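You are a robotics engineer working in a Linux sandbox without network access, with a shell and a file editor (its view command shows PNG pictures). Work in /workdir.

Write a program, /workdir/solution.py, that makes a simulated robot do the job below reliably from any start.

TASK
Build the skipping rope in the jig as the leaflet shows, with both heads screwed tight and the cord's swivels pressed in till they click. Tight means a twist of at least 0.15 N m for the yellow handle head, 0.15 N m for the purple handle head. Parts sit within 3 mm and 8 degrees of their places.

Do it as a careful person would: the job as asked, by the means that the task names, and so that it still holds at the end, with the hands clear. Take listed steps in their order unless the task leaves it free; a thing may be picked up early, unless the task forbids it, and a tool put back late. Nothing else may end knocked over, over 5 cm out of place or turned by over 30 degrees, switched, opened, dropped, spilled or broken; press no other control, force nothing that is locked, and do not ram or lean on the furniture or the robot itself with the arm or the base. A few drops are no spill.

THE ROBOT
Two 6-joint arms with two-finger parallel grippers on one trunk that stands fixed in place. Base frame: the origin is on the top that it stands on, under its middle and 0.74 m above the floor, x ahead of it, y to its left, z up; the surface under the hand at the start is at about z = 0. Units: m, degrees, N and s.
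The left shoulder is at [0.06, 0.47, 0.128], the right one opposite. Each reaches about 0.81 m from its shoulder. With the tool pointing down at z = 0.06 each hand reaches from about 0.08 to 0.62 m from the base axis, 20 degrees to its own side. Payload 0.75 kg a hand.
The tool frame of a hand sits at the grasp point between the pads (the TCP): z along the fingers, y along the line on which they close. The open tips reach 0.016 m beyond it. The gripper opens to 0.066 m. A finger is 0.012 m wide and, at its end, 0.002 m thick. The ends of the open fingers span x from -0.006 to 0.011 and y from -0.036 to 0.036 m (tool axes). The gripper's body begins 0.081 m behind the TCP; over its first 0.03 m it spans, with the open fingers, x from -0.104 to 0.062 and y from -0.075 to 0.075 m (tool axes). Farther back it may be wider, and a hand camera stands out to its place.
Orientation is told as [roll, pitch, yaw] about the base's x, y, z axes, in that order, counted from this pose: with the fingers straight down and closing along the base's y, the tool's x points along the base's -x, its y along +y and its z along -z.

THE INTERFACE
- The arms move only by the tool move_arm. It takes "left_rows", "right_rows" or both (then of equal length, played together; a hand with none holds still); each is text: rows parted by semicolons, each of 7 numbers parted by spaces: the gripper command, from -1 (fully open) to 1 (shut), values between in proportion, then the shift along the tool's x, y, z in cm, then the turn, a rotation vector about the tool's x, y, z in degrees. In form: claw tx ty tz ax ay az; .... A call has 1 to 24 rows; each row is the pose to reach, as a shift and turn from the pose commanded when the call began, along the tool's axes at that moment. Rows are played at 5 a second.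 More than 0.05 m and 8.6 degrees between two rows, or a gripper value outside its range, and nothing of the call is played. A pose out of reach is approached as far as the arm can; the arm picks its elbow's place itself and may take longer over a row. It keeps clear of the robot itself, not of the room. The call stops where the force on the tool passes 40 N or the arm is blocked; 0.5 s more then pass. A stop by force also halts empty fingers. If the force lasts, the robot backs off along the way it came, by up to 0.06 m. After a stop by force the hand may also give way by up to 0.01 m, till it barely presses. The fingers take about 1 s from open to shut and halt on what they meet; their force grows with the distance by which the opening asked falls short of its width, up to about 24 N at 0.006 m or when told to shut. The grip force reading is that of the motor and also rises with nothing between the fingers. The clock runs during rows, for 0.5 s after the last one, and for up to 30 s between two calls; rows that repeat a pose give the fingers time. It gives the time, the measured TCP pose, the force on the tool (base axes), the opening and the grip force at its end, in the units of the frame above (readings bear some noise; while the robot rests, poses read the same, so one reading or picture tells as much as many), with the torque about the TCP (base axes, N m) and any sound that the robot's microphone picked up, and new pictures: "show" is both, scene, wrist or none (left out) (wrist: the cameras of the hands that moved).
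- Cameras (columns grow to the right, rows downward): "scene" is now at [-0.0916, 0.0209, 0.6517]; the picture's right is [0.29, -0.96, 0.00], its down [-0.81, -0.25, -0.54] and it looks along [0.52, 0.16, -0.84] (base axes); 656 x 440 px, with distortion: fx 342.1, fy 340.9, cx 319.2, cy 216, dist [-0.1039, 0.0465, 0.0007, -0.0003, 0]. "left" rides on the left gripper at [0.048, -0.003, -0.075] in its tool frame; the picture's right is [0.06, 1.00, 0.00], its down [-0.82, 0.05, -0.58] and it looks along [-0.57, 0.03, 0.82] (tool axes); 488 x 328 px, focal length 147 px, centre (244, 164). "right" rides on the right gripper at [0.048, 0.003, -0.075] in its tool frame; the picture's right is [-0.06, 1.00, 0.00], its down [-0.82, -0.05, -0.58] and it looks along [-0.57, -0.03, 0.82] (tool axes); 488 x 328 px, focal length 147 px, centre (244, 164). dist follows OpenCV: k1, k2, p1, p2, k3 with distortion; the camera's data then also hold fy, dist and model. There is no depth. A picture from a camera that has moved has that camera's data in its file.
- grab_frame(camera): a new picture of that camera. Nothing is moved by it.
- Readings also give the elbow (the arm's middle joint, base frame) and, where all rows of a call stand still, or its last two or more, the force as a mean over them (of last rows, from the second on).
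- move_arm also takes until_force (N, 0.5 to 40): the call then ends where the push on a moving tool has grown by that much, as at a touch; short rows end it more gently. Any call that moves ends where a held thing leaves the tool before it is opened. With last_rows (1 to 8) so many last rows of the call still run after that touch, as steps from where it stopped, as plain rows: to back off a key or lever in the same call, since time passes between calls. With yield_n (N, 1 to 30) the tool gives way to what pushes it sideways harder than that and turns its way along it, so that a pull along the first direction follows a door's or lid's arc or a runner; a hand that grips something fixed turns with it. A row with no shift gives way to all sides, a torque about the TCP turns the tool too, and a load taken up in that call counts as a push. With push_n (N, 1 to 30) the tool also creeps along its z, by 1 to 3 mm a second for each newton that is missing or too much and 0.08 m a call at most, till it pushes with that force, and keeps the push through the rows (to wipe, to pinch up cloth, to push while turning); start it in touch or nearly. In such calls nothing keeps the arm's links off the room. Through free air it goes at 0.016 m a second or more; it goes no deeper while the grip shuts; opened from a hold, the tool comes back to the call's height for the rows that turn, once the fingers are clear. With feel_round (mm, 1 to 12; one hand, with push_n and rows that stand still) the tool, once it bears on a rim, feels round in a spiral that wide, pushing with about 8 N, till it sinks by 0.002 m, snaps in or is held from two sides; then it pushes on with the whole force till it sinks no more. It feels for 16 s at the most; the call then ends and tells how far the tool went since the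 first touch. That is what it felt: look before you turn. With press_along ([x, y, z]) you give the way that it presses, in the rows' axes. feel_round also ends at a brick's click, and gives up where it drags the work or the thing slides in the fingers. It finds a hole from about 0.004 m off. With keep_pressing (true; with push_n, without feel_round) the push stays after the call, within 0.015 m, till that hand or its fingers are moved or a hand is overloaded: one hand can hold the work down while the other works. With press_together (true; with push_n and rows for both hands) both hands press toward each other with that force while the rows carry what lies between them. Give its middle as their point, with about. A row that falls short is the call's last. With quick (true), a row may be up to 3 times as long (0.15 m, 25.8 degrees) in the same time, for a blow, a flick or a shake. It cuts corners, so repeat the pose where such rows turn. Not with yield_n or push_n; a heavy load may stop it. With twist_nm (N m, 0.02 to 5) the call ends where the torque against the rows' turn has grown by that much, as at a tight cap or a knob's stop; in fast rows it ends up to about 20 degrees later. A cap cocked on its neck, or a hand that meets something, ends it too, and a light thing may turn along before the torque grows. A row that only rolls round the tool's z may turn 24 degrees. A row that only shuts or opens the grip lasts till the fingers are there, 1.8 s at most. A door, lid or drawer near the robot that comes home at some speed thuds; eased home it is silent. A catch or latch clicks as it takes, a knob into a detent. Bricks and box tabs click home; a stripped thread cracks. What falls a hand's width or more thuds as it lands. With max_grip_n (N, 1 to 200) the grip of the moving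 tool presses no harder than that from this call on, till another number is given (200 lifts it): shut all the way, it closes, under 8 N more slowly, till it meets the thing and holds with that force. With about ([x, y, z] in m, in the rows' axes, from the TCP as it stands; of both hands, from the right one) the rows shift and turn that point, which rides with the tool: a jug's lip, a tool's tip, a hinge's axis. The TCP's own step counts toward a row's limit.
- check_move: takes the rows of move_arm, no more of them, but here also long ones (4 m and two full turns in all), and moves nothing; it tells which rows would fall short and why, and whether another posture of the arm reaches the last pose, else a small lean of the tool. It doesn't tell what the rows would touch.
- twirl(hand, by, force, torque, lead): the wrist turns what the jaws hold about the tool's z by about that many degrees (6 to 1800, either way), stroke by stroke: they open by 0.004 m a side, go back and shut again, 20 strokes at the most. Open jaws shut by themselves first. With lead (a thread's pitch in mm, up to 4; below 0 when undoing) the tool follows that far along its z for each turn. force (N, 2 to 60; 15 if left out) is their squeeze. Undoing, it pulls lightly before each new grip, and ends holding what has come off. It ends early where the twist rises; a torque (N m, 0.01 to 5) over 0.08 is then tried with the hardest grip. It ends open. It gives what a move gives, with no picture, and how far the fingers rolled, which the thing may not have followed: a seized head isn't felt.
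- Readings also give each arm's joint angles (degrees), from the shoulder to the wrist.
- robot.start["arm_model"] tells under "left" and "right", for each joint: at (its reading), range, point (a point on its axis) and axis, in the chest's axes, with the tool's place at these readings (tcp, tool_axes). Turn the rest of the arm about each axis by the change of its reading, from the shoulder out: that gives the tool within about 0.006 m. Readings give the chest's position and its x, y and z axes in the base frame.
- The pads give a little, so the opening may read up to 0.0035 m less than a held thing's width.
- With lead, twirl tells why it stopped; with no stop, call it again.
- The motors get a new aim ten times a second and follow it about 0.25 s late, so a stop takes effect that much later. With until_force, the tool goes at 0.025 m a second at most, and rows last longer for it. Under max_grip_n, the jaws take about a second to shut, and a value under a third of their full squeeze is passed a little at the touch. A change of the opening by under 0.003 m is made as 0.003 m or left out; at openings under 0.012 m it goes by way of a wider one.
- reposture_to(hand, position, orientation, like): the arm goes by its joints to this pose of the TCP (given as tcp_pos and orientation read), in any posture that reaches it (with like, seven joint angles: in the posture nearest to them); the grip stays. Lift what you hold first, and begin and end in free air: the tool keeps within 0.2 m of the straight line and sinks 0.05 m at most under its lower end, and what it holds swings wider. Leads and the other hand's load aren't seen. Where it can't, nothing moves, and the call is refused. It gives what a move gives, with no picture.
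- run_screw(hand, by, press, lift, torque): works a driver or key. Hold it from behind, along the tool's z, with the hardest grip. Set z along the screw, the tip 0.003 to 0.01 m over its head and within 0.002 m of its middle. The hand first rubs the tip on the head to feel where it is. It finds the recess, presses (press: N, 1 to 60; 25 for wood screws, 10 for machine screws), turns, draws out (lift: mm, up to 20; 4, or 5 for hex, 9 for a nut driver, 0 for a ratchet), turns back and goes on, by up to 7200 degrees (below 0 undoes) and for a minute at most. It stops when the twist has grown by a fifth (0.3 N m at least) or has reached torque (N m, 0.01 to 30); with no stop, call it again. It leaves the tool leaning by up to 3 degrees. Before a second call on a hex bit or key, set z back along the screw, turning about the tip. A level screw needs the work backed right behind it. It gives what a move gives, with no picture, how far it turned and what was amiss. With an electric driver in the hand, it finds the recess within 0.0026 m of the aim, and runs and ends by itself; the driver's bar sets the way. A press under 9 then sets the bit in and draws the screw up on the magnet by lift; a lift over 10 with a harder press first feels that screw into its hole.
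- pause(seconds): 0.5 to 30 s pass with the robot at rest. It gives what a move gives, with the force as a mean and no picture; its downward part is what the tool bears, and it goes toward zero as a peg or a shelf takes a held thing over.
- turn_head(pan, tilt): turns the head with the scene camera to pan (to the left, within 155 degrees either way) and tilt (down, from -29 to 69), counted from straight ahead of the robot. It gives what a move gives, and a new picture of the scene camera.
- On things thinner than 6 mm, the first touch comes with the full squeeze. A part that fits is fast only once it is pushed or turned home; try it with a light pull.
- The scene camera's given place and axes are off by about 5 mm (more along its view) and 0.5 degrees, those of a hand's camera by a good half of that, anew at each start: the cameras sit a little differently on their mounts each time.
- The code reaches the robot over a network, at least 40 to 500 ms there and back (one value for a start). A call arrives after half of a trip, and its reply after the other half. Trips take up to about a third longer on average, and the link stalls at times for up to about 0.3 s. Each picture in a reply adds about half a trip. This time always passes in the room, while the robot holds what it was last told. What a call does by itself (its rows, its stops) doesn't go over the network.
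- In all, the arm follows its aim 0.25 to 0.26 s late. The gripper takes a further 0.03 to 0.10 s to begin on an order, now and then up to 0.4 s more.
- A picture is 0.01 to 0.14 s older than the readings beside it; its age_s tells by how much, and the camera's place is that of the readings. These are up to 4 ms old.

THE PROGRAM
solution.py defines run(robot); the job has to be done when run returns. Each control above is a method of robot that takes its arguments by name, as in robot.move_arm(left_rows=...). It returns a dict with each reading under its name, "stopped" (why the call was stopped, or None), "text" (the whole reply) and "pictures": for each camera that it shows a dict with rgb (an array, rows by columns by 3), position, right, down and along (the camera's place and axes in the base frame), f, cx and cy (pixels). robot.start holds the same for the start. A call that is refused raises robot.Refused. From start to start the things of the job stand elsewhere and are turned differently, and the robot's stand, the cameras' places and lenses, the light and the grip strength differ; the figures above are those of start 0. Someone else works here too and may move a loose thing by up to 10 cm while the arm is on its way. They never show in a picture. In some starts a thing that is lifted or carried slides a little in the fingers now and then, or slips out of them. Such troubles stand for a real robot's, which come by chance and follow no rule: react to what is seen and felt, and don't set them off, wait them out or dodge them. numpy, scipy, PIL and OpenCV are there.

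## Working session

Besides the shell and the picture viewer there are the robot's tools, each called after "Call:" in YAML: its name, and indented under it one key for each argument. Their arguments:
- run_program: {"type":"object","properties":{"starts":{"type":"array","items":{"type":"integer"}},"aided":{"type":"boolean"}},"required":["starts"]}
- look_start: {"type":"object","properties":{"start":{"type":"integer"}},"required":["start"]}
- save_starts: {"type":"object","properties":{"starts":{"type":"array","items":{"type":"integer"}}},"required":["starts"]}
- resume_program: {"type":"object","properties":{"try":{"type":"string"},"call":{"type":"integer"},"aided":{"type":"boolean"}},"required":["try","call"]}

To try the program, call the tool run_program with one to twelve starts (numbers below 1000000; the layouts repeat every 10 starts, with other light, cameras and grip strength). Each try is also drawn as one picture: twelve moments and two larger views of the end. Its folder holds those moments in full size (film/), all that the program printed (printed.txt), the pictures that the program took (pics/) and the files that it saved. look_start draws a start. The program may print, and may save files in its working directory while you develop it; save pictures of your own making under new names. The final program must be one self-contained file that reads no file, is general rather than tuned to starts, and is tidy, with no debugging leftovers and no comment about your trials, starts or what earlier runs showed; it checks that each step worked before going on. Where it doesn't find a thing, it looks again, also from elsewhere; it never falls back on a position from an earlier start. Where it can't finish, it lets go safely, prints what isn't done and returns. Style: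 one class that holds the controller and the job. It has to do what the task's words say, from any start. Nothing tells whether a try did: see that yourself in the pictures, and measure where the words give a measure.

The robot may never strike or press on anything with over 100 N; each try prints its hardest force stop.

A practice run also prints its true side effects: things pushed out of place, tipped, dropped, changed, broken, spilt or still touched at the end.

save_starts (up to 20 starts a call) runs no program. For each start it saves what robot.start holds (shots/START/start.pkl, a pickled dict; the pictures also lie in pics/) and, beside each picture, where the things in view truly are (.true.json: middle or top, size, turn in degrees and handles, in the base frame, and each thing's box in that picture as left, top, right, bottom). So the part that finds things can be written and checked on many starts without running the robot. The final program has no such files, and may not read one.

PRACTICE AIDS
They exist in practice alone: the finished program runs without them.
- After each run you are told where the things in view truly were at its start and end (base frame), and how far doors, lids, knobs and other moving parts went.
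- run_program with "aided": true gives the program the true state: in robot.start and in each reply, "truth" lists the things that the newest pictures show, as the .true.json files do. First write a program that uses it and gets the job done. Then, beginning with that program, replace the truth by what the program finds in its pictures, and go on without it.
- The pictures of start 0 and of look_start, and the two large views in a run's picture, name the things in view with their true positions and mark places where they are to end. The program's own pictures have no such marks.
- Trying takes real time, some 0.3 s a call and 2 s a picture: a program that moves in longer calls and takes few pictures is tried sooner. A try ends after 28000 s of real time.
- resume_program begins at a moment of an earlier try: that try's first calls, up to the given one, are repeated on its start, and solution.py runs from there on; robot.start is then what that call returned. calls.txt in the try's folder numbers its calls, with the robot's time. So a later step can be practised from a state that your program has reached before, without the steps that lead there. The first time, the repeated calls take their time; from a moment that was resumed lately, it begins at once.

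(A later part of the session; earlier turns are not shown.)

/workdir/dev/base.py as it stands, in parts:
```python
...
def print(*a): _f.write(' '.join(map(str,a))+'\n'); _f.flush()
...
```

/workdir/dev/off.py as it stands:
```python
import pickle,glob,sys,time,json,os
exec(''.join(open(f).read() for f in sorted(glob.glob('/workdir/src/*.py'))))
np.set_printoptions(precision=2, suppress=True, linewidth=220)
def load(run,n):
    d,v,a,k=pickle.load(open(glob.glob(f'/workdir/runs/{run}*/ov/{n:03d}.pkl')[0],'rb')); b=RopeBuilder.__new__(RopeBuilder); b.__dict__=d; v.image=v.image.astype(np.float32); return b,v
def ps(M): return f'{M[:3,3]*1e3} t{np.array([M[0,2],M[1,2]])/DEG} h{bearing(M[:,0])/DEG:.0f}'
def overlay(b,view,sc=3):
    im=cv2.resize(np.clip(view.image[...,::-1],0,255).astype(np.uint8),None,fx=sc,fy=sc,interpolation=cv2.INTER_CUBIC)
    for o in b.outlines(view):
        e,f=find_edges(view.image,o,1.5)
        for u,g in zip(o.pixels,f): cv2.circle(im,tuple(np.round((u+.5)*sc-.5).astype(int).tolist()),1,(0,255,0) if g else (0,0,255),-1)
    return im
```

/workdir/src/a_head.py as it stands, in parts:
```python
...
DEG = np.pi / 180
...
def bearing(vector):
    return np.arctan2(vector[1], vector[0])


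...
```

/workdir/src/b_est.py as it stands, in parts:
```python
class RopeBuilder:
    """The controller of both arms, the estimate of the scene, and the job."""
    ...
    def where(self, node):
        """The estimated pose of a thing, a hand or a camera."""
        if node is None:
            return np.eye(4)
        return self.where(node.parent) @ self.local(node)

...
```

```bash
cd /workdir/runs/020_start23 && cut -c1-170 out.txt
```

```text
STEP 321 yellow swivel on yellow head
look 329 left
settle 14 calls err [-0.1 -0. 1.1] [-0.5 0.9 0.3]
look 348 left pswi:0.4 HELD 0.8 [15.6 0.5 29.2] t[-36.4 -0.7] h-115
look 360 left HELD 0.7 [15.5 0.5 29.2] t[-36.3 -0.5] h-115
look 360 left HELD 0.8 [14.7 0.4 30. ] t[-35.1 -0.4] h-115
look 360 left HELD 0.7 [15.5 0.5 29.2] t[-36.3 -0.5] h-115
look 361 right HELD 1.0 [15.7 0.5 28.8] t[-36.3 -0.5] h-115
settle 9 calls err [-0.3 -0.1 -0.8] [-0.1 0.1 0.3]
look 372 left HELD 0.8 [15.7 0.4 28.8] t[-36.2 -0.4] h-115
look 373 right HELD 1.0 [15.7 0.4 28.8] t[-36.2 -0.4] h-115
settle 3 calls err [ 0.1 -0.3 -0.7] [ 0.2 -0.4 -0.4]
look 377 left HELD 0.8 [15.6 0.3 28.8] t[-36.1 -0.3] h-115
look 378 right HELD 1.0 [15.7 0.4 28.8] t[-36.1 -0.4] h-115
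hovering yellow swivel [-0.7 0.1 5.5] at [340.1 193.8 177.7]
TRUE yellow handle core [0.338, 0.188, 0.076] -1.0 0 [0.008, 0.145]
TRUE yellow handle head [0.338, 0.188, 0.153] 18.0 0 [0.134, 0.172]
TRUE yellow swivel [0.337, 0.188, 0.193] -88.0 1 [0.177, 0.208]
dip 10.5 sunk 11.2 in 9 [0. 0.4 0.5]
> 397 629.6 move_arm left {} [0.3335, 0.1895, 0.1956] F[0.9, -1.0, 17.2] M[0.01, -0.09, 0.05] w0.0154 g33.0 ['heard: snap']
dip 12.0 sunk 4.2 in 10 [ 0.9 -1. 17.2]
look 403 left
seen 403 yellow swivel 0.85 0.54 [-0.1 0.1 29.1] t[-0.1 0.1] h0
TRUE yellow swivel [0.338, 0.188, 0.178] yaw -89.0 tilt 0 [0.163, 0.193]
MARK done 403
STEP 403 purple swivel on purple head
look 411 right
settle 4 calls err [0.1 0.9 0.3] [0.3 0.2 0.2]
look 420 right HELD 0.8 [13.6 0. 26.9] t[-36.6 -0.5] h-71
look 431 right pcor:0.4 HELD 0.7 [13.7 0. 26.9] t[-36.5 -0.5] h-71
look 431 right pcor:0.4 HELD 0.7 [14. -0.1 26.3] t[-36.3 -0.5] h-71
look 431 right pcor:0.4 HELD 0.7 [13.7 0. 26.9] t[-36.5 -0.5] h-71
look 432 left HELD 0.8 [13.6 -0. 27. ] t[-36.6 -0.4] h-71
settle 14 calls err [-0.3 0.3 -0.2] [-0.2 -0.2 0.5]
look 447 right pcor:0.4 HELD 0.7 [13.7 -0. 27. ] t[-36.5 -0.4] h-71
look 447 right pcor:0.4 HELD 0.8 [14.4 -0.1 25.5] t[-36.7 -0.3] h-71
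look 447 right pcor:0.4 HELD 0.7 [13.7 -0. 27. ] t[-36.5 -0.4] h-71
look 448 left HELD 1.0 [13.7 -0. 26.9] t[-36.5 -0.4] h-71
settle 3 calls err [0. 0.1 1.2] [-0.2 -0.3 0.2]
look 452 right pcor:0.5 HELD 0.6 [13.7 -0. 26.9] t[-36.5 -0.4] h-71
look 452 right pcor:0.5 HELD 0.7 [14.4 -0.1 25.9] t[-37. -0.4] h-71
look 452 right pcor:0.5 HELD 0.6 [13.7 -0. 26.9] t[-36.5 -0.4] h-71
look 453 left HELD 0.5 [13.7 -0. 27. ] t[-36.6 -0.3] h-71
hovering purple swivel [-0.6 -0.2 7.2] at [340.9 97.5 179.6]
TRUE purple handle core [0.338, 0.092, 0.076] -91.0 0 [0.008, 0.145]
TRUE purple handle head [0.338, 0.092, 0.153] -108.0 0 [0.134, 0.172]
dip 12.2 sunk 14.7 in 12 [0.7 2.1 1. ]
> 481 758.0 move_arm right {} [0.3367, 0.0874, 0.1872] F[1.7, 2.4, 15.0] M[0.05, -0.13, -0.02] w0.0154 g33.2 ['heard: snap']
dip 12.0 sunk 2.1 in 16 [ 1.7 2.4 15. ]
look 487 right
seen 487 purple swivel 0.79 0.53 [ 0.1 -0. 28.8] t[ 0.1 -0. ] h0
TRUE yellow swivel [0.338, 0.188, 0.178] yaw -89.0 tilt 0 [0.163, 0.193]
MARK done 487
```

View /workdir/runs/020_start23/film.png

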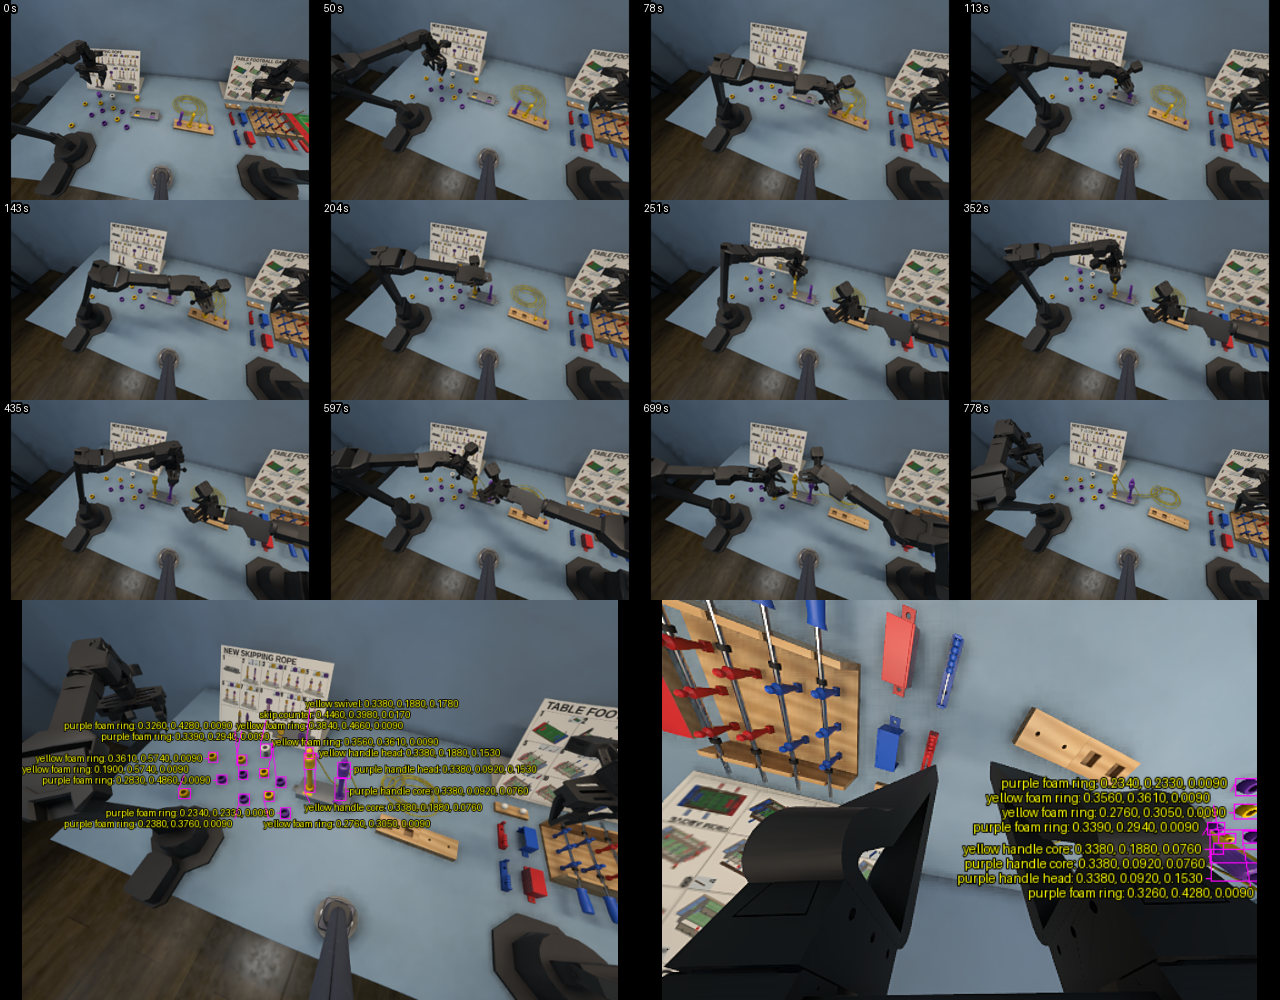

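Call:
run_program:
  starts: [30,31,32,34,35,36]
  aided: true

```text
start 30: the program ran to its end; ended at 1439 s after 1250 calls; force stops 0; side effects: nr head purple is still touched; picture: runs/021_start30/film.png
truly, at the start (base frame, m): yellow handle core middle [0.171, -0.078, 0.072], turned -57.0 degrees; purple handle core middle [0.138, -0.027, 0.072], turned -57.0 degrees; purple foam ring middle [0.187, 0.432, 0.009], turned -127.0 degrees; yellow foam ring middle [0.25, 0.513, 0.009], turned -87.0 degrees; purple foam ring middle [0.321, 0.307, 0.009], turned -94.0 degrees; yellow foam ring middle [0.387, 0.358, 0.009], turned -58.0 degrees; yellow foam ring middle [0.245, 0.424, 0.009], turned -69.0 degrees; purple foam ring middle [0.26, 0.293, 0.009], turned -85.0 degrees; yellow foam ring middle [0.323, 0.525, 0.009], turned -107.0 degrees; purple foam ring middle [0.5, 0.174, 0.009], turned -66.0 degrees; yellow foam ring middle [0.376, 0.503, 0.009], turned -112.0 degrees; purple foam ring middle [0.373, 0.421, 0.009], turned -108.0 degrees; skip counter middle [0.462, 0.349, 0.017], turned -67.0 degrees; yellow handle head middle [0.459, 0.294, 0.019], turned -94.0 degrees; yellow swivel middle [0.204, -0.128, 0.026], turned -57.0 degrees; purple handle head middle [0.455, 0.469, 0.019], turned -88.0 degrees
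truly, at the end (base frame, m): purple handle core middle [0.338, 0.092, 0.076], turned 90.0 degrees; purple foam ring middle [0.337, 0.092, 0.125], turned -164.0 degrees; yellow foam ring middle [0.338, 0.189, 0.091], turned -153.0 degrees; purple foam ring middle [0.338, 0.189, 0.04], turned -127.0 degrees; yellow foam ring middle [0.338, 0.092, 0.04], turned -93.0 degrees; yellow foam ring middle [0.338, 0.187, 0.057], turned -115.0 degrees; purple foam ring middle [0.337, 0.188, 0.074], turned -107.0 degrees; yellow foam ring middle [0.338, 0.091, 0.108], turned -169.0 degrees; purple foam ring middle [0.338, 0.092, 0.057], turned -75.0 degrees; yellow foam ring middle [0.337, 0.092, 0.074], turned -170.0 degrees; purple foam ring middle [0.337, 0.092, 0.091], turned -143.0 degrees; skip counter middle [0.337, 0.188, 0.117], turned -110.0 degrees; yellow handle head middle [0.338, 0.188, 0.153], turned 154.0 degrees; yellow swivel middle [0.204, -0.127, 0.026], turned -57.0 degrees; purple handle head middle [0.289, 0.535, 0.045], turned 44.0 degrees; purple swivel middle [0.234, -0.173, 0.026], turned -57.0 degrees
Stopped, as the left hand cannot reach [0.3 0.1 0.2]. Not fitted: purple head, yellow swivel, purple swivel.
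The left hand could not be parked: the left hand stopped: out of reach

start 31: the program ran to its end; ended at 1419 s after 1060 calls; force stops 0; side effects: none; picture: runs/021_start31/film.png
truly, at the start (base frame, m): yellow handle core middle [0.194, -0.056, 0.072], turned -129.0 degrees; purple handle core middle [0.231, -0.009, 0.072], turned -129.0 degrees; purple foam ring middle [0.219, 0.41, 0.009], turned -97.0 degrees; yellow foam ring middle [0.252, 0.494, 0.009], turned -121.0 degrees; purple foam ring middle [0.388, 0.205, 0.009], turned -127.0 degrees; yellow foam ring middle [0.287, 0.3, 0.009], turned -88.0 degrees; yellow foam ring middle [0.459, 0.387, 0.009], turned -57.0 degrees; purple foam ring middle [0.181, 0.328, 0.009], turned -78.0 degrees; yellow foam ring middle [0.346, 0.566, 0.009], turned -81.0 degrees; purple foam ring middle [0.29, 0.248, 0.009], turned -69.0 degrees; yellow foam ring middle [0.37, 0.407, 0.009], turned -128.0 degrees; purple foam ring middle [0.357, 0.345, 0.009], turned -99.0 degrees; skip counter middle [0.458, 0.307, 0.017], turned -121.0 degrees; yellow handle head middle [0.501, 0.249, 0.019], turned -73.0 degrees; yellow swivel middle [0.156, -0.103, 0.026], turned -129.0 degrees; purple handle head middle [0.431, 0.516, 0.019], turned -93.0 degrees
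truly, at the end (base frame, m): yellow handle core middle [0.338, 0.188, 0.076], turned -1.0 degrees; purple handle core middle [0.338, 0.092, 0.076], turned 180.0 degrees; purple foam ring middle [0.338, 0.092, 0.125], turned -127.0 degrees; yellow foam ring middle [0.338, 0.188, 0.091], turned 178.0 degrees; purple foam ring middle [0.338, 0.188, 0.04], turned -176.0 degrees; yellow foam ring middle [0.337, 0.092, 0.04], turned -98.0 degrees; yellow foam ring middle [0.337, 0.092, 0.074], turned 39.0 degrees; purple foam ring middle [0.338, 0.092, 0.091], turned -84.0 degrees; yellow foam ring middle [0.337, 0.092, 0.108], turned -157.0 degrees; purple foam ring middle [0.337, 0.092, 0.057], turned -27.0 degrees; yellow foam ring middle [0.338, 0.188, 0.057], turned -156.0 degrees; purple foam ring middle [0.338, 0.188, 0.074], turned -125.0 degrees; skip counter middle [0.338, 0.189, 0.117], turned -95.0 degrees; yellow handle head middle [0.338, 0.188, 0.153], turned 107.0 degrees; yellow swivel middle [0.338, 0.188, 0.178], turned -91.0 degrees; purple handle head middle [0.338, 0.092, 0.153], turned 176.0 degrees
The skipping rope is built.

start 32: the program ran to its end; ended at 1338 s after 1015 calls; force stops 0; side effects: none; picture: runs/021_start32/film.png
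truly, at the start (base frame, m): yellow handle core middle [0.182, -0.1, 0.072], turned -114.0 degrees; purple handle core middle [0.207, -0.045, 0.072], turned -114.0 degrees; purple foam ring middle [0.201, 0.507, 0.009], turned -68.0 degrees; yellow foam ring middle [0.259, 0.549, 0.009], turned -108.0 degrees; purple foam ring middle [0.196, 0.234, 0.009], turned -69.0 degrees; yellow foam ring middle [0.457, 0.242, 0.009], turned -104.0 degrees; yellow foam ring middle [0.269, 0.299, 0.009], turned -94.0 degrees; purple foam ring middle [0.214, 0.341, 0.009], turned -66.0 degrees; yellow foam ring middle [0.446, 0.571, 0.009], turned -68.0 degrees; purple foam ring middle [0.412, 0.308, 0.009], turned -101.0 degrees; yellow foam ring middle [0.369, 0.362, 0.009], turned -58.0 degrees; purple foam ring middle [0.36, 0.307, 0.009], turned -94.0 degrees; skip counter middle [0.425, 0.361, 0.017], turned -91.0 degrees; yellow handle head middle [0.38, 0.239, 0.019], turned -66.0 degrees; yellow swivel middle [0.158, -0.155, 0.026], turned -114.0 degrees; purple handle head middle [0.437, 0.492, 0.019], turned -99.0 degrees
truly, at the end (base frame, m): yellow handle core middle [0.338, 0.188, 0.076], turned 179.0 degrees; purple handle core middle [0.338, 0.092, 0.076], turned -90.0 degrees; purple foam ring middle [0.338, 0.091, 0.125], turned -137.0 degrees; yellow foam ring middle [0.339, 0.188, 0.091], turned -179.0 degrees; purple foam ring middle [0.338, 0.091, 0.057], turned -53.0 degrees; yellow foam ring middle [0.338, 0.091, 0.04], turned -150.0 degrees; yellow foam ring middle [0.338, 0.188, 0.057], turned -114.0 degrees; purple foam ring middle [0.338, 0.092, 0.091], turned -94.0 degrees; yellow foam ring middle [0.337, 0.092, 0.108], turned 103.0 degrees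; purple foam ring middle [0.338, 0.188, 0.074], turned -71.0 degrees; yellow foam ring middle [0.338, 0.092, 0.074], turned -93.0 degrees; purple foam ring middle [0.338, 0.188, 0.04], turned -102.0 degrees; skip counter middle [0.338, 0.188, 0.117], turned -93.0 degrees; yellow handle head middle [0.338, 0.188, 0.153], turned -49.0 degrees; yellow swivel middle [0.338, 0.188, 0.178], turned -89.0 degrees; purple handle head middle [0.338, 0.092, 0.153], turned 153.0 degrees
The skipping rope is built.

start 34: the program ran to its end; ended at 1091 s after 878 calls; force stops 0; side effects: none; picture: runs/021_start34/film.png
truly, at the start (base frame, m): yellow handle core middle [0.317, -0.108, 0.072], turned -78.0 degrees; purple handle core middle [0.305, -0.049, 0.072], turned -78.0 degrees; purple foam ring middle [0.313, 0.483, 0.009], turned -117.0 degrees; yellow foam ring middle [0.242, 0.524, 0.009], turned -69.0 degrees; purple foam ring middle [0.282, 0.194, 0.009], turned -127.0 degrees; yellow foam ring middle [0.422, 0.245, 0.009], turned -95.0 degrees; yellow foam ring middle [0.353, 0.39, 0.009], turned -111.0 degrees; purple foam ring middle [0.29, 0.286, 0.009], turned -111.0 degrees; yellow foam ring middle [0.386, 0.558, 0.009], turned -63.0 degrees; purple foam ring middle [0.363, 0.311, 0.009], turned -73.0 degrees; yellow foam ring middle [0.471, 0.496, 0.009], turned -114.0 degrees; purple foam ring middle [0.233, 0.323, 0.009], turned -115.0 degrees; skip counter middle [0.468, 0.436, 0.017], turned -99.0 degrees; yellow handle head middle [0.531, 0.184, 0.019], turned -57.0 degrees; yellow swivel middle [0.329, -0.167, 0.026], turned -78.0 degrees; purple handle head middle [0.443, 0.337, 0.019], turned -62.0 degrees
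truly, at the end (base frame, m): purple foam ring middle [0.338, 0.092, 0.125], turned 168.0 degrees; yellow foam ring middle [0.338, 0.189, 0.091], turned -137.0 degrees; purple foam ring middle [0.338, 0.189, 0.04], turned -1.0 degrees; yellow foam ring middle [0.338, 0.092, 0.04], turned -112.0 degrees; yellow foam ring middle [0.338, 0.188, 0.057], turned -151.0 degrees; purple foam ring middle [0.338, 0.092, 0.057], turned -132.0 degrees; yellow foam ring middle [0.338, 0.092, 0.108], turned -138.0 degrees; purple foam ring middle [0.338, 0.188, 0.074], turned -100.0 degrees; yellow foam ring middle [0.338, 0.092, 0.074], turned 56.0 degrees; purple foam ring middle [0.338, 0.092, 0.091], turned -132.0 degrees; skip counter middle [0.338, 0.188, 0.117], turned -94.0 degrees; yellow handle head middle [0.338, 0.188, 0.153], turned 71.0 degrees; yellow swivel middle [0.329, -0.166, 0.026], turned -78.0 degrees; purple handle head middle [0.338, 0.092, 0.153], turned -43.0 degrees; purple swivel middle [0.34, -0.22, 0.026], turned -78.0 degrees; blue score bar middle [0.253, -0.405, 0.013], turned -90.0 degrees
Stopped, as the left hand cannot reach [0.3 0.  0.2]. Not fitted: yellow swivel, purple swivel.

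start 35: the program ran to its end; ended at 1291 s after 1094 calls; force stops 0; side effects: none; picture: runs/021_start35/film.png
truly, at the start (base frame, m): yellow handle core middle [0.273, -0.12, 0.072], turned -66.0 degrees; purple handle core middle [0.248, -0.066, 0.072], turned -66.0 degrees; purple foam ring middle [0.248, 0.513, 0.009], turned -100.0 degrees; yellow foam ring middle [0.467, 0.515, 0.009], turned -97.0 degrees; purple foam ring middle [0.209, 0.217, 0.009], turned -92.0 degrees; yellow foam ring middle [0.265, 0.31, 0.009], turned -123.0 degrees; yellow foam ring middle [0.373, 0.369, 0.009], turned -116.0 degrees; purple foam ring middle [0.252, 0.4, 0.009], turned -64.0 degrees; yellow foam ring middle [0.335, 0.57, 0.009], turned -87.0 degrees; purple foam ring middle [0.295, 0.254, 0.009], turned -95.0 degrees; yellow foam ring middle [0.34, 0.498, 0.009], turned -106.0 degrees; purple foam ring middle [0.185, 0.429, 0.009], turned -108.0 degrees; skip counter middle [0.455, 0.39, 0.017], turned -93.0 degrees; yellow handle head middle [0.415, 0.222, 0.019], turned -78.0 degrees; yellow swivel middle [0.297, -0.175, 0.026], turned -66.0 degrees; purple handle head middle [0.44, 0.45, 0.019], turned -128.0 degrees
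truly, at the end (base frame, m): purple handle core middle [0.338, 0.092, 0.076], turned -90.0 degrees; purple foam ring middle [0.338, 0.092, 0.125], turned -171.0 degrees; yellow foam ring middle [0.337, 0.189, 0.091], turned 76.0 degrees; purple foam ring middle [0.338, 0.091, 0.057], turned -96.0 degrees; yellow foam ring middle [0.338, 0.092, 0.04], turned -131.0 degrees; yellow foam ring middle [0.338, 0.188, 0.057], turned -142.0 degrees; purple foam ring middle [0.338, 0.189, 0.074], turned -86.0 degrees; yellow foam ring middle [0.338, 0.092, 0.108], turned -168.0 degrees; purple foam ring middle [0.339, 0.188, 0.04], turned -114.0 degrees; yellow foam ring middle [0.338, 0.092, 0.074], turned -166.0 degrees; purple foam ring middle [0.338, 0.092, 0.091], turned -145.0 degrees; skip counter middle [0.338, 0.188, 0.117], turned -95.0 degrees; yellow handle head middle [0.338, 0.188, 0.153], turned 28.0 degrees; yellow swivel middle [0.338, 0.188, 0.178], turned -90.0 degrees; purple handle head middle [0.338, 0.092, 0.153], turned -83.0 degrees; purple swivel middle [0.338, 0.092, 0.178], turned -88.0 degrees
The skipping rope is built.

start 36: the program ran to its end; ended at 1506 s after 1054 calls; force stops 0; side effects: none; picture: runs/021_start36/film.png
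truly, at the start (base frame, m): yellow handle core middle [0.316, -0.128, 0.072], turned -100.0 degrees; purple handle core middle [0.326, -0.069, 0.072], turned -100.0 degrees; purple foam ring middle [0.178, 0.423, 0.009], turned -66.0 degrees; yellow foam ring middle [0.439, 0.536, 0.009], turned -88.0 degrees; purple foam ring middle [0.389, 0.197, 0.009], turned -86.0 degrees; yellow foam ring middle [0.383, 0.367, 0.009], turned -101.0 degrees; yellow foam ring middle [0.436, 0.398, 0.009], turned -115.0 degrees; purple foam ring middle [0.274, 0.322, 0.009], turned -79.0 degrees; yellow foam ring middle [0.271, 0.478, 0.009], turned -59.0 degrees; purple foam ring middle [0.285, 0.241, 0.009], turned -87.0 degrees; yellow foam ring middle [0.38, 0.477, 0.009], turned -99.0 degrees; purple foam ring middle [0.319, 0.409, 0.009], turned -94.0 degrees; skip counter middle [0.446, 0.311, 0.017], turned -88.0 degrees; yellow handle head middle [0.539, 0.199, 0.019], turned -101.0 degrees; yellow swivel middle [0.306, -0.187, 0.026], turned -100.0 degrees; purple handle head middle [0.455, 0.463, 0.019], turned -106.0 degrees
truly, at the end (base frame, m): yellow handle core middle [0.338, 0.188, 0.076], turned -90.0 degrees; purple handle core middle [0.338, 0.092, 0.076], turned -90.0 degrees; purple foam ring middle [0.338, 0.091, 0.125], turned -108.0 degrees; yellow foam ring middle [0.338, 0.092, 0.108], turned 126.0 degrees; purple foam ring middle [0.337, 0.188, 0.04], turned -102.0 degrees; yellow foam ring middle [0.338, 0.092, 0.04], turned -134.0 degrees; yellow foam ring middle [0.337, 0.188, 0.057], turned 165.0 degrees; purple foam ring middle [0.337, 0.189, 0.074], turned -98.0 degrees; yellow foam ring middle [0.337, 0.188, 0.091], turned -112.0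 degrees; purple foam ring middle [0.338, 0.091, 0.057], turned -131.0 degrees; yellow foam ring middle [0.338, 0.092, 0.074], turned -161.0 degrees; purple foam ring middle [0.337, 0.092, 0.091], turned -141.0 degrees; skip counter middle [0.337, 0.188, 0.117], turned -101.0 degrees; yellow handle head middle [0.338, 0.188, 0.153], turned 41.0 degrees; yellow swivel middle [0.338, 0.188, 0.178], turned -88.0 degrees; purple handle head middle [0.338, 0.092, 0.153], turned 115.0 degrees
The skipping rope is built.
```

```bash
cd /workdir && cat > dev/sm.py <<'E'
import sys,glob,re
for d in sorted(glob.glob(f'/workdir/runs/{sys.argv[1]}*')):
    L=open(d+'/out.txt').read().split('\n'); print(d.split('/')[-1])
    st=[(int(l.split()[1]),l.split()[2][0]+l.split()[3][:2]) for l in L if l.startswith('STEP')]; n=len(open(d+'/calls.txt').readlines())
    print('  ',' '.join(f'{b}@{a}+{c-a}' for (a,b),(c,_) in zip(st,st[1:]+[(n,0)])))
    for l in L:
        if l.startswith(('SETBACK','UNSEEN')): print('    ',l[:190])
        if l.startswith('>') and 'torque grew' not in l and 'snap' not in l: print('    ',l.split()[1],l[l.rindex('['):][:120])
E
python3 dev/sm.py 021; for s in 30 31 32 34 35 36; do echo $s; grep -E "TRUE skip|^display|STEP.*head on" runs/021_start$s/out.txt | sed 's/TRUE skip counter//' | tail -7 | cut -c1-90; done
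```

```text
021_start30
   pco@26+473 yco@499+48 pri@547+38 yri@585+41 yri@626+38 pri@664+43 pri@707+36 yri@743+42 yri@785+39 pri@824+36 wco@860+67 yri@927+50 pri@977+92 yhe@1069+106 phe@1175+75
     SETBACK 241 the purple core does not go into place ['set_core', 'enter']
     SETBACK 467 the purple core does not go into place ['set_core', 'enter']
     1192 ['stopped in row 12 (left hand): the held thing left the tool; the commanded pose is now the measured one']
     SETBACK 1192 the left hand stopped: stopped in row 12 (left hand): the held thing left the tool; the commanded pose is now the measured one ['screw_head', 'enter', 'travel', 'route', 'follow
     1212 ['heard: thud', 'stopped in row 13 (left hand): the held thing left the tool; the commanded pose is now the measured one
     SETBACK 1212 the left hand stopped: stopped in row 13 (left hand): the held thing left the tool; the commanded pose is now the measured one ['screw_head', 'enter', 'travel', 'route', 'follow
     1245 ['left hand out of reach, approached as far as the arm can: row 17 (row 17: joint 4, 6 at its end (1 is at the shoulder)
     SETBACK 1245 the left hand stopped: out of reach ['screw_head', 'fetch', 'put_down', 'travel', 'route', 'follow', 'play', 'play']
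     SETBACK 1247 the left hand cannot reach [0.3 0.1 0.2] ['screw_head', 'enter', 'travel', 'route']
     SETBACK 1248 the left hand cannot reach [0.3 0.1 0.2] ['screw_head', 'enter', 'travel', 'route']
     1250 ['left hand out of reach, approached as far as the arm can: row 1 (row 1: joint 4, 6 at its end (1 is at the shoulder); 
021_start31
   pco@27+86 yco@113+53 pri@166+41 yri@207+38 yri@245+42 pri@287+36 pri@323+36 yri@359+49 yri@408+37 pri@445+61 wco@506+45 yri@551+44 pri@595+56 yhe@651+110 phe@761+96 ysw@857+79 psw@936+124
021_start32
   pco@26+55 yco@81+88 pri@169+38 yri@207+33 yri@240+38 pri@278+36 pri@314+36 yri@350+42 yri@392+46 pri@438+38 wco@476+57 yri@533+37 pri@570+45 yhe@615+97 phe@712+91 ysw@803+76 psw@879+136
021_start34
   pco@26+62 yco@88+47 pri@135+36 yri@171+43 yri@214+40 pri@254+34 pri@288+41 yri@329+45 yri@374+33 pri@407+81 wco@488+61 yri@549+46 pri@595+35 yhe@630+91 phe@721+125 ysw@846+32
     SETBACK 852 the left hand cannot reach [ 0.3 -0. 0.1] ['press_swivel', 'fetch', 'grasp', 'travel', 'route']
     SETBACK 858 the left hand cannot reach [ 0.3 -0. 0.2] ['press_swivel', 'fetch', 'grasp', 'travel', 'route']
     SETBACK 864 the left hand cannot reach [0.3 0. 0.2] ['press_swivel', 'fetch', 'grasp', 'travel', 'route']
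     SETBACK 870 the left hand cannot reach [0.3 0. 0.2] ['press_swivel', 'fetch', 'grasp', 'travel', 'route']
     SETBACK 876 the left hand cannot reach [0.3 0. 0.2] ['press_swivel', 'fetch', 'grasp', 'travel', 'route']
021_start35
   pco@26+73 yco@99+68 pri@167+42 yri@209+34 yri@243+36 pri@279+38 pri@317+35 yri@352+38 yri@390+70 pri@460+89 wco@549+62 yri@611+38 pri@649+52 yhe@701+91 phe@792+100 ysw@892+105 psw@997+97
021_start36
   pco@26+47 yco@73+65 pri@138+61 yri@199+35 yri@234+36 pri@270+39 pri@309+35 yri@344+36 yri@380+36 pri@416+48 wco@464+71 yri@535+34 pri@569+78 yhe@647+103 phe@750+106 ysw@856+104 psw@960+94
     158 ['stopped in row 6 (left hand): the held thing left the tool; the commanded pose is now the measured one']
     SETBACK 158 the left hand stopped: stopped in row 6 (left hand): the held thing left the tool; the commanded pose is now the measured one ['stack', 'enter', 'travel', 'route', 'follow', 'pla
30
 [0.338, 0.186, 0.174] yaw -102.0 tilt 0 [0.157, 0.191]
display True [324.9 196.1 148.7] t[-0. 0.1] h-89
 [0.338, 0.188, 0.166] yaw -102.0 tilt 0 [0.149, 0.183]
 [0.338, 0.188, 0.166] -102.0 0 [0.149, 0.183]
 [0.338, 0.187, 0.117] yaw -102.0 tilt 0 [0.1, 0.134]
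STEP 1069 yellow head on yellow core
STEP 1175 purple head on purple core
31
 [0.339, 0.187, 0.173] yaw -91.0 tilt 0 [0.156, 0.19]
display True [336.2 189. 150.4] t[-0.1 0.4] h-89
 [0.338, 0.187, 0.168] yaw -90.0 tilt 0 [0.151, 0.185]
 [0.338, 0.187, 0.168] -90.0 0 [0.151, 0.185]
 [0.338, 0.188, 0.117] yaw -93.0 tilt 0 [0.1, 0.134]
STEP 651 yellow head on yellow core
STEP 761 purple head on purple core
32
 [0.338, 0.186, 0.174] yaw -91.0 tilt 0 [0.157, 0.192]
display True [337.1 188.2 149.1] t[-0.3 -0.1] h-90
 [0.337, 0.188, 0.167] yaw -90.0 tilt 0 [0.149, 0.184]
 [0.337, 0.188, 0.167] -90.0 0 [0.149, 0.184]
 [0.338, 0.188, 0.117] yaw -90.0 tilt 0 [0.1, 0.134]
STEP 615 yellow head on yellow core
STEP 712 purple head on purple core
34
 [0.339, 0.189, 0.174] yaw -88.0 tilt 0 [0.157, 0.191]
display True [336.5 194.1 151. ] t[-0.2 -0.2] h-90
 [0.338, 0.188, 0.168] yaw -89.0 tilt 0 [0.151, 0.185]
 [0.338, 0.188, 0.168] -89.0 0 [0.151, 0.185]
 [0.337, 0.188, 0.117] yaw -90.0 tilt 0 [0.1, 0.134]
STEP 630 yellow head on yellow core
STEP 721 purple head on purple core
35
 [0.34, 0.186, 0.174] yaw -91.0 tilt 0 [0.157, 0.191]
display True [333.6 190. 149. ] t[ 0.4 -0.1] h-90
 [0.339, 0.188, 0.166] yaw -90.0 tilt 0 [0.149, 0.183]
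 [0.339, 0.188, 0.166] -90.0 0 [0.149, 0.183]
 [0.339, 0.188, 0.117] yaw -91.0 tilt 0 [0.1, 0.134]
STEP 701 yellow head on yellow core
STEP 792 purple head on purple core
36
 [0.338, 0.187, 0.174] yaw -91.0 tilt 0 [0.157, 0.191]
display True [337. 192.4 149. ] t[-0. -0.2] h-90
 [0.337, 0.187, 0.166] yaw -91.0 tilt 0 [0.149, 0.183]
 [0.337, 0.187, 0.166] -91.0 0 [0.149, 0.183]
 [0.338, 0.188, 0.117] yaw -92.0 tilt 0 [0.1, 0.134]
STEP 647 yellow head on yellow core
STEP 750 purple head on purple core
```

```bash
cd /workdir && sed -n 1,60p runs/021_start30/out.txt | cut -c1-170; grep -E "^dip|hovering" runs/021_start30/out.txt | head -28 | cut -c1-100 | paste - - ; tail -2 runs/021_start30/out.txt
```

```text
look 7 scene
missing ['yellow head', 'purple head', 'purple ring', 'yellow ring'] finds [('yellow ring', [228.0, 523.0], 0), ('yellow ring', [354.0, 511.0], 0), ('yellow head', [439.0
look 7 scene
look 8 left
missing ['purple head'] finds [('purple head', [433.0, 480.0], 0)] 1
look 8 left
look 10 left
look 12 left
look 14 left
look 17 left
look 19 left
look 21 left
look 23 right
look 25 right
STEP 26 purple core on jig
look 34 left
settle 13 calls err [-0.5 0.4 -1.2] [ 0.1 -0. -0.1]
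look 52 left HELD 0.6 [51.4 1.5 81.5] t[-30.7 -1. ] h145
look 52 left HELD 0.5 [46.6 1.9 84.6] t[-30.6 -1.1] h145
look 52 left HELD 0.6 [51.4 1.5 81.5] t[-30.7 -1. ] h145
look 57 left HELD 0.7 [51.4 1. 81.6] t[-30.9 -0.6] h145
look 57 left HELD 0.8 [52.1 0.5 82.4] t[-31.5 -0.1] h145
look 57 left HELD 0.7 [51.4 1. 81.6] t[-30.9 -0.6] h145
look 58 scene HELD 1.0 [51.5 1. 81.6] t[-30.9 -0.6] h145
settle 1 calls err [0. 0.4 0.3] [0. 0.1 0.1]
look 61 left HELD 0.7 [51.6 0.8 81.7] t[-31.1 -0.4] h145
look 61 left HELD 0.8 [52.1 0.2 82.4] t[-31.7 -0. ] h145
look 61 left HELD 0.7 [51.6 0.8 81.7] t[-31.1 -0.4] h145
look 62 scene HELD 0.3 [51.6 0.8 81.7] t[-31.1 -0.4] h145
hovering purple core [ 0.2 -1. 6.6] at [326.3 98.9 32.6]
TRUE purple handle core [0.338, 0.091, 0.101] 5.0 1 [0.032, 0.169]
dip 13.6 sunk 8.8 in 14 [0.8 1.5 8.1]
look 78 left HELD 0.8 [51.8 0.7 81.7] t[-31.3 -0.3] h145
look 79 scene HELD 0.7 [51.8 0.7 81.8] t[-31.3 -0.3] h145
settle 14 calls err [ 0.7 -1.7 2. ] [-0.4 -0. 0.1]
look 95 left HELD 0.8 [51.9 0.6 82. ] t[-31.3 -0.3] h145
look 96 scene HELD 0.6 [51.9 0.6 82. ] t[-31.3 -0.3] h145
settle 5 calls err [-0.1 0.5 0.3] [-0.2 0.4 0.4]
look 102 left HELD 0.8 [52. 0.6 81.9] t[-31.4 -0.2] h145
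look 103 scene HELD 0.5 [52. 0.6 81.9] t[-31.4 -0.2] h145
hovering purple core [ 0.3 -1.1 6.8] at [326.2 98.8 32.8]
TRUE purple handle core [0.338, 0.091, 0.102] 5.0 1 [0.033, 0.17]
dip 13.8 sunk 9.9 in 16 [-0.7 3.4 8.4]
look 121 left HELD 0.8 [52. 0.6 81.9] t[-31.4 -0.2] h145
look 122 scene HELD 0.8 [52. 0.6 81.9] t[-31.4 -0.2] h145
settle 5 calls err [0.2 0.5 0.1] [-0.1 -0. -0.4]
look 129 left HELD 0.8 [52.1 0.6 81.9] t[-31.5 -0.2] h145
look 130 scene HELD 0.4 [52.1 0.6 81.9] t[-31.5 -0.2] h145
hovering purple core [ 0.1 -0.9 6.5] at [327.2 99. 32.5]
TRUE purple handle core [0.338, 0.092, 0.101] 5.0 1 [0.033, 0.17]
dip 13.5 sunk 7.8 in 15 [ 0.9 -1.7 10.1]
look 147 left HELD 0.7 [52.1 0.5 81.9] t[-31.5 -0.2] h145
look 147 left HELD 0.8 [52.3 -0.3 81.6] t[-31.5 0.5] h145
look 147 left HELD 0.7 [52.1 0.5 81.9] t[-31.5 -0.2] h145
look 148 scene HELD 0.2 [52.1 0.6 81.9] t[-31.5 -0.2] h145
settle 3 calls err [ 0.5 -0.4 2.2] [-0.3 -0.1 0.4]
look 152 left HELD 0.7 [52.1 0.5 81.9] t[-31.5 -0.1] h145
look 152 left HELD 0.8 [52.7 -0.2 81.4] t[-31.9 0.5] h145
look 152 left HELD 0.7 [52.1 0.5 81.9] t[-31.5 -0.1] h145
look 153 scene HELD 0.2 [52.1 0.5 81.8] t[-31.5 -0.1] h145
hovering purple core [ 0.2 -1. 6.6] at [326.3 98.9 32.6]	dip 13.6 sunk 8.8 in 14 [0.8 1.5 8.1]
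hovering purple core [ 0.3 -1.1 6.8] at [326.2 98.8 32.8]	dip 13.8 sunk 9.9 in 16 [-0.7 3.4 8.4]
hovering purple core [ 0.1 -0.9 6.5] at [327.2 99. 32.5]	dip 13.5 sunk 7.8 in 15 [ 0.9 -1.7 10.1]
hovering purple core [ 0.5 -2.1 8.4] at [325.1 97.8 34.4]	dip 15.4 sunk 11.4 in 18 [2. 3.2 8.6]
hovering purple core [ 0.7 -2.3 8.4] at [326.2 98.7 34.4]	dip 15.4 sunk 11.9 in 18 [-0.3 2.9 10.4]
hovering purple core [ 0.3 -1.6 7.4] at [325.7 97. 33.4]	dip 14.4 sunk 11.0 in 19 [0.4 3.5 9.7]
hovering purple core [ 0.4 -1.5 6.1] at [325.7 98.4 32.1]	dip 13.1 sunk 9.9 in 14 [1.2 1.3 9.4]
hovering purple core [ 0.5 -0.8 5.9] at [325.7 99.1 31.9]	dip 12.9 sunk 9.1 in 17 [-0.2 1.9 9.2]
hovering purple core [ 0.2 -1.9 7.8] at [326.5 98. 33.8]	dip 14.8 sunk 11.3 in 19 [ 1.4 0.4 10.4]
hovering purple core [ 0.5 -0.8 6.8] at [324.3 99.1 32.8]	dip 13.8 sunk 7.9 in 15 [ 0.3 -0.7 8.3]
hovering purple core [ 0.6 -2. 8.3] at [325.5 99. 34.3]	dip 15.3 sunk 10.0 in 16 [ 0.6 -0.7 8.6]
hovering purple core [ 0.8 -1.3 7.7] at [325.6 97.4 33.7]	dip 14.7 sunk 10.4 in 17 [0.4 2.7 8.5]
hovering purple core [ 0.5 -0.6 7.5] at [325.2 99.1 33.5]	dip 14.5 sunk 11.6 in 16 [-0.7 -1.4 8.1]
hovering yellow core [ 0.7 -1.7 6.3] at [324.5 193.9 32.3]	dip 13.3 sunk 14.9 in 13 [-0.1 0.9 -0.2]
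left [0.29, 0.15, -0.14, -3.15, -2.69, 0.03, -25.69, 2.08, -0.7, -0.66, 1.5, 2.41, 0.1, -0.06, -0.01] sd [0.17, 0.03, 0.04, 0.03, 0.03, 0.04, 1.26, 1.37, 0.16, 0.05, 0.04, 0.07, 0.01, 0.02, 0.02] [-0.56, -0.35, -0.26, 0.14, -0.15, -0.17]
right [0.11, -0.29, 0.19, 1.56, -0.34, -1.32, -5.68, 3.3, 0.73, -0.35, 2.28, 3.61, -0.2, -0.2, 0.2] sd [0.2, 0.37, 0.37, 0.09, 0.16, 0.14, 2.71, 2.2, 0.84, 0.12, 0.12, 0.24, 0.04, 0.06, 0.04] [-0.54, -0.36, -0.42, 0.82, -0.33, 0.37]
```

```bash
cd /workdir && cat > dev/t9.py <<'E'
exec(open('/workdir/dev/off.py').read())
np.set_printoptions(precision=1)
for d in sorted(glob.glob(f'/workdir/runs/{sys.argv[1]}*')):
    print(d[-11:]); cks=sorted(glob.glob(d+'/ck_*.pkl'),key=lambda f:int(f.split('_')[-1][:-4]))
    first=[f for f in sorted(glob.glob(d+'/ov/0[0-2]?.pkl'))][-1]
    for f in [first,cks[0],cks[6],cks[-1]]:
        D=pickle.load(open(f,'rb')); b=RopeBuilder.__new__(RopeBuilder); b.__dict__=D[0] if isinstance(D,tuple) else D
        h=b.left; u=np.r_[[1/DEG]*6,[1e3]*3]
        print(' ',f.split('/')[-1][:-4],b.state[h.slot]*u,'jig',b.where(b.jig)[:2,3]*1e3,round(bearing(b.where(b.jig)[:,0])/DEG,1),'rack',round(bearing(b.where(b.rack)[:,0])/DEG,1),'cam',b.state[b.overview.slot[:3]]*1e3)
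E
python3 dev/t9.py 021; grep -E "TRUE purple handle core" runs/021_start30/out.txt | head -18 | cut -c25-70 | paste - - - ; for s in 31 32 34 35 36; do grep -A2 -E "hovering .* core" runs/021_start$s/out.txt | grep -E "TRUE|dip" | cut -c1-62 | paste - - ; done
```

```text
021_start30
  025 [  0.2   0.1  -0.1  -3.2  -2.6  -0.1 -26.9   2.6  -0.7] jig [324.3 148. ] -89.2 rack -56.1 cam [-2.3  2.1 -5.8]
  ck_499 [  0.2   0.5  -0.1  -3.3  -2.8   0.1 -27.8   2.    1.1] jig [324.3 147.7] -89.5 rack -56.1 cam [ 0.9  4.7 -6.3]
  ck_743 [  0.2   0.2  -0.1  -3.2  -2.8  -0.  -26.4   2.3   0. ] jig [324.8 147.8] -89.3 rack -56.1 cam [-1.4  6.7 -5. ]
  ck_1175 [  0.2   0.1  -0.1  -3.2  -2.7   0.  -25.7   2.1  -0.6] jig [325.1 147.7] -89.2 rack -56.1 cam [-2.1  7.3 -4.4]
021_start31
  025 [-0.2  0.2 -0.6 -0.2  3.5 -0.8  7.4  0.9 -2.5] jig [337.1 141.5] -89.8 rack -128.4 cam [ 1.1  2.  -1.3]
  ck_113 [-0.2  0.  -0.1 -0.2  3.1 -0.8  8.5 -0.1 -1. ] jig [337.3 141.9] -89.7 rack -128.1 cam [0.8 1.5 0.5]
  ck_359 [-0.2  0.1 -0.2 -0.1  3.2 -0.7  8.5  0.2 -1. ] jig [336.7 141.6] -89.9 rack -128.0 cam [ 0.1  2.1 -0.1]
  ck_1058 [ 0.2  0.  -0.1 -0.1  3.1 -0.7  8.9  0.4 -1.3] jig [336.6 141.7] -89.9 rack -127.8 cam [-0.3  1.5  0.3]
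021_start32
  025 [-0.7 -0.2 -0.1  2.7  1.5 -1.9  5.7  3.1 -1.1] jig [337.5 139.9] -90.1 rack -114.5 cam [-4.6 -2.8 -1.8]
  ck_81 [-0.8 -0.2  0.1  2.7  1.3 -2.   5.7  2.5 -0.3] jig [337.9 139.9] -90.1 rack -114.4 cam [-4.7 -3.3 -2.1]
  ck_350 [-0.7 -0.2  0.2  2.6  1.1 -1.9  6.   2.7 -0.3] jig [337.5 139.4] -90.2 rack -114.4 cam [-5.4 -2.6 -2.5]
  ck_1013 [-0.6 -0.2  0.1  2.7  1.1 -1.9  6.4  3.1 -1. ] jig [337.4 140.1] -90.2 rack -114.4 cam [-6.9 -2.7 -2. ]
021_start34
  025 [-0.3 -0.1 -0.2 -0.4 -0.1  2.1 -3.6  4.2 -2.3] jig [336.9 145.6] -89.7 rack -78.1 cam [-2.6 -3.2 -1.2]
  ck_88 [-0.2  0.  -0.2 -0.4 -0.2  2.1 -3.6  4.6 -1.8] jig [336.3 145.6] -89.8 rack -78.2 cam [-2.6 -3.1 -0.4]
  ck_329 [-0.3 -0.1  0.1 -0.4 -0.4  2.2 -3.3  3.7 -0.8] jig [336.4 145.8] -89.8 rack -78.2 cam [-2.8 -3.5  0.3]
  ck_846 [-0.1 -0.2  0.3 -0.3 -0.5  2.4 -2.   4.  -0.8] jig [336.5 146. ] -89.8 rack -78.2 cam [-3.4 -3.4  0.6]
021_start35
  025 [ 0.4  0.1 -0.1 -0.5 -0.3 -0.9 -6.8  3.7 -0.6] jig [332.3 142.7] -89.9 rack -66.0 cam [-2.2 -1.5  2.5]
  ck_99 [ 0.3  0.2  0.2 -0.5 -0.7 -1.  -7.1  3.1  1.3] jig [332.2 142.6] -90.0 rack -66.1 cam [-2.9 -0.8  3.9]
  ck_352 [ 0.3  0.3 -0.2 -0.6 -0.4 -1.3 -8.   3.1 -0.2] jig [332.4 142.1] -90.0 rack -66.0 cam [-1.4 -1.9  3.3]
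  ck_1092 [ 0.3  0.5 -0.4 -0.6 -0.4 -1.4 -7.6  3.5  0.3] jig [331.9 141.9] -90.1 rack -66.2 cam [-1.8 -2.5  3.2]
021_start36
  025 [-1.   0.   0.4  3.8 -1.3  1.  -1.8  9.5  1.7] jig [337.1 145.5] -90.1 rack -99.7 cam [-1.9 -1.5  3.7]
  ck_73 [-1.1  0.1  0.3  3.8 -1.3  1.1 -2.2  8.6  1.7] jig [337.5 145.2] -90.0 rack -99.6 cam [-2.2 -1.4  4.2]
  ck_344 [-1.1 -0.1  0.3  3.7 -1.2  1.3 -2.3  8.4  0.9] jig [337.3 144.8] -90.0 rack -99.6 cam [-1.7 -2.3  2.6]
  ck_1052 [-1.   0.1  0.1  3.7 -1.1  1.2 -1.9  8.6  0.7] jig [337.2 144.7] -90.1 rack -99.7 cam [-1.6 -2.6  3.4]
[0.338, 0.091, 0.101] 5.0 1 [0.032, 0.169]	[0.338, 0.091, 0.102] 5.0 1 [0.033, 0.17]	[0.338, 0.092, 0.101] 5.0 1 [0.033, 0.17]
[0.336, 0.091, 0.103] 6.0 2 [0.034, 0.172]	[0.337, 0.092, 0.104] 5.0 1 [0.035, 0.172]	[0.337, 0.09, 0.103] 6.0 1 [0.034, 0.171]
[0.337, 0.092, 0.101] 5.0 1 [0.033, 0.17]	[0.338, 0.092, 0.101] 5.0 1 [0.032, 0.17]	[0.339, 0.091, 0.102] 5.0 1 [0.034, 0.171]
[0.336, 0.092, 0.102] 4.0 1 [0.033, 0.17]	[0.337, 0.092, 0.103] 4.0 0 [0.035, 0.172]	[0.338, 0.091, 0.102] 5.0 2 [0.033, 0.171]
[0.338, 0.091, 0.103] 95.0 1 [0.034, 0.171]	[0.338, 0.092, 0.076] yaw 90.0 tilt 0 [0.008, 	[0.338, 0.092, 0.076] yaw 90.0 tilt 0 [0.008, 
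[0.338, 0.092, 0.076] 90.0 0 [0.008, 0.145]	[0.338, 0.092, 0.076] 90.0 0 [0.008, 0.145]	[0.338, 0.092, 0.076] 90.0 0 [0.008, 0.145]
TRUE purple handle core [0.339, 0.092, 0.102] 180.0 1 [0.034, 	dip 13.1 sunk 14.0 in 16 [ 1.5 -3. 2.7]
TRUE yellow handle core [0.339, 0.188, 0.1] 0.0 1 [0.032, 0.16	dip 12.7 sunk 14.1 in 12 [ 1. -0.8 0.4]
TRUE purple handle core [0.338, 0.091, 0.099] -90.0 0 [0.031, 	dip 11.6 sunk 12.1 in 11 [ 0.5 -0.3 0.7]
TRUE yellow handle core [0.337, 0.187, 0.103] 179.0 0 [0.034, 	dip 15.0 sunk 15.0 in 16 [ 0.6 -1.2 0.3]
TRUE purple handle core [0.338, 0.091, 0.102] -90.0 0 [0.033, 	dip 13.9 sunk 15.3 in 14 [ 0.5 -0.9 0.3]
TRUE yellow handle core [0.339, 0.188, 0.1] 1.0 1 [0.032, 0.16	dip 13.0 sunk 14.3 in 15 [ 1.9 -2.6 0.6]
TRUE purple handle core [0.339, 0.091, 0.103] -90.0 1 [0.034, 	dip 13.9 sunk 14.6 in 14 [-0.6 0.1 0.8]
TRUE yellow handle core [0.339, 0.186, 0.1] -180.0 0 [0.032, 0	dip 12.1 sunk 12.2 in 11 [-0.9 2.5 0.3]
TRUE purple handle core [0.338, 0.091, 0.099] -90.0 0 [0.031, 	dip 11.8 sunk 14.1 in 12 [ 0.8 0.9 -0.6]
TRUE yellow handle core [0.338, 0.186, 0.101] -90.0 1 [0.033, 	dip 14.1 sunk 15.0 in 13 [-0.1 0. 0.9]
```

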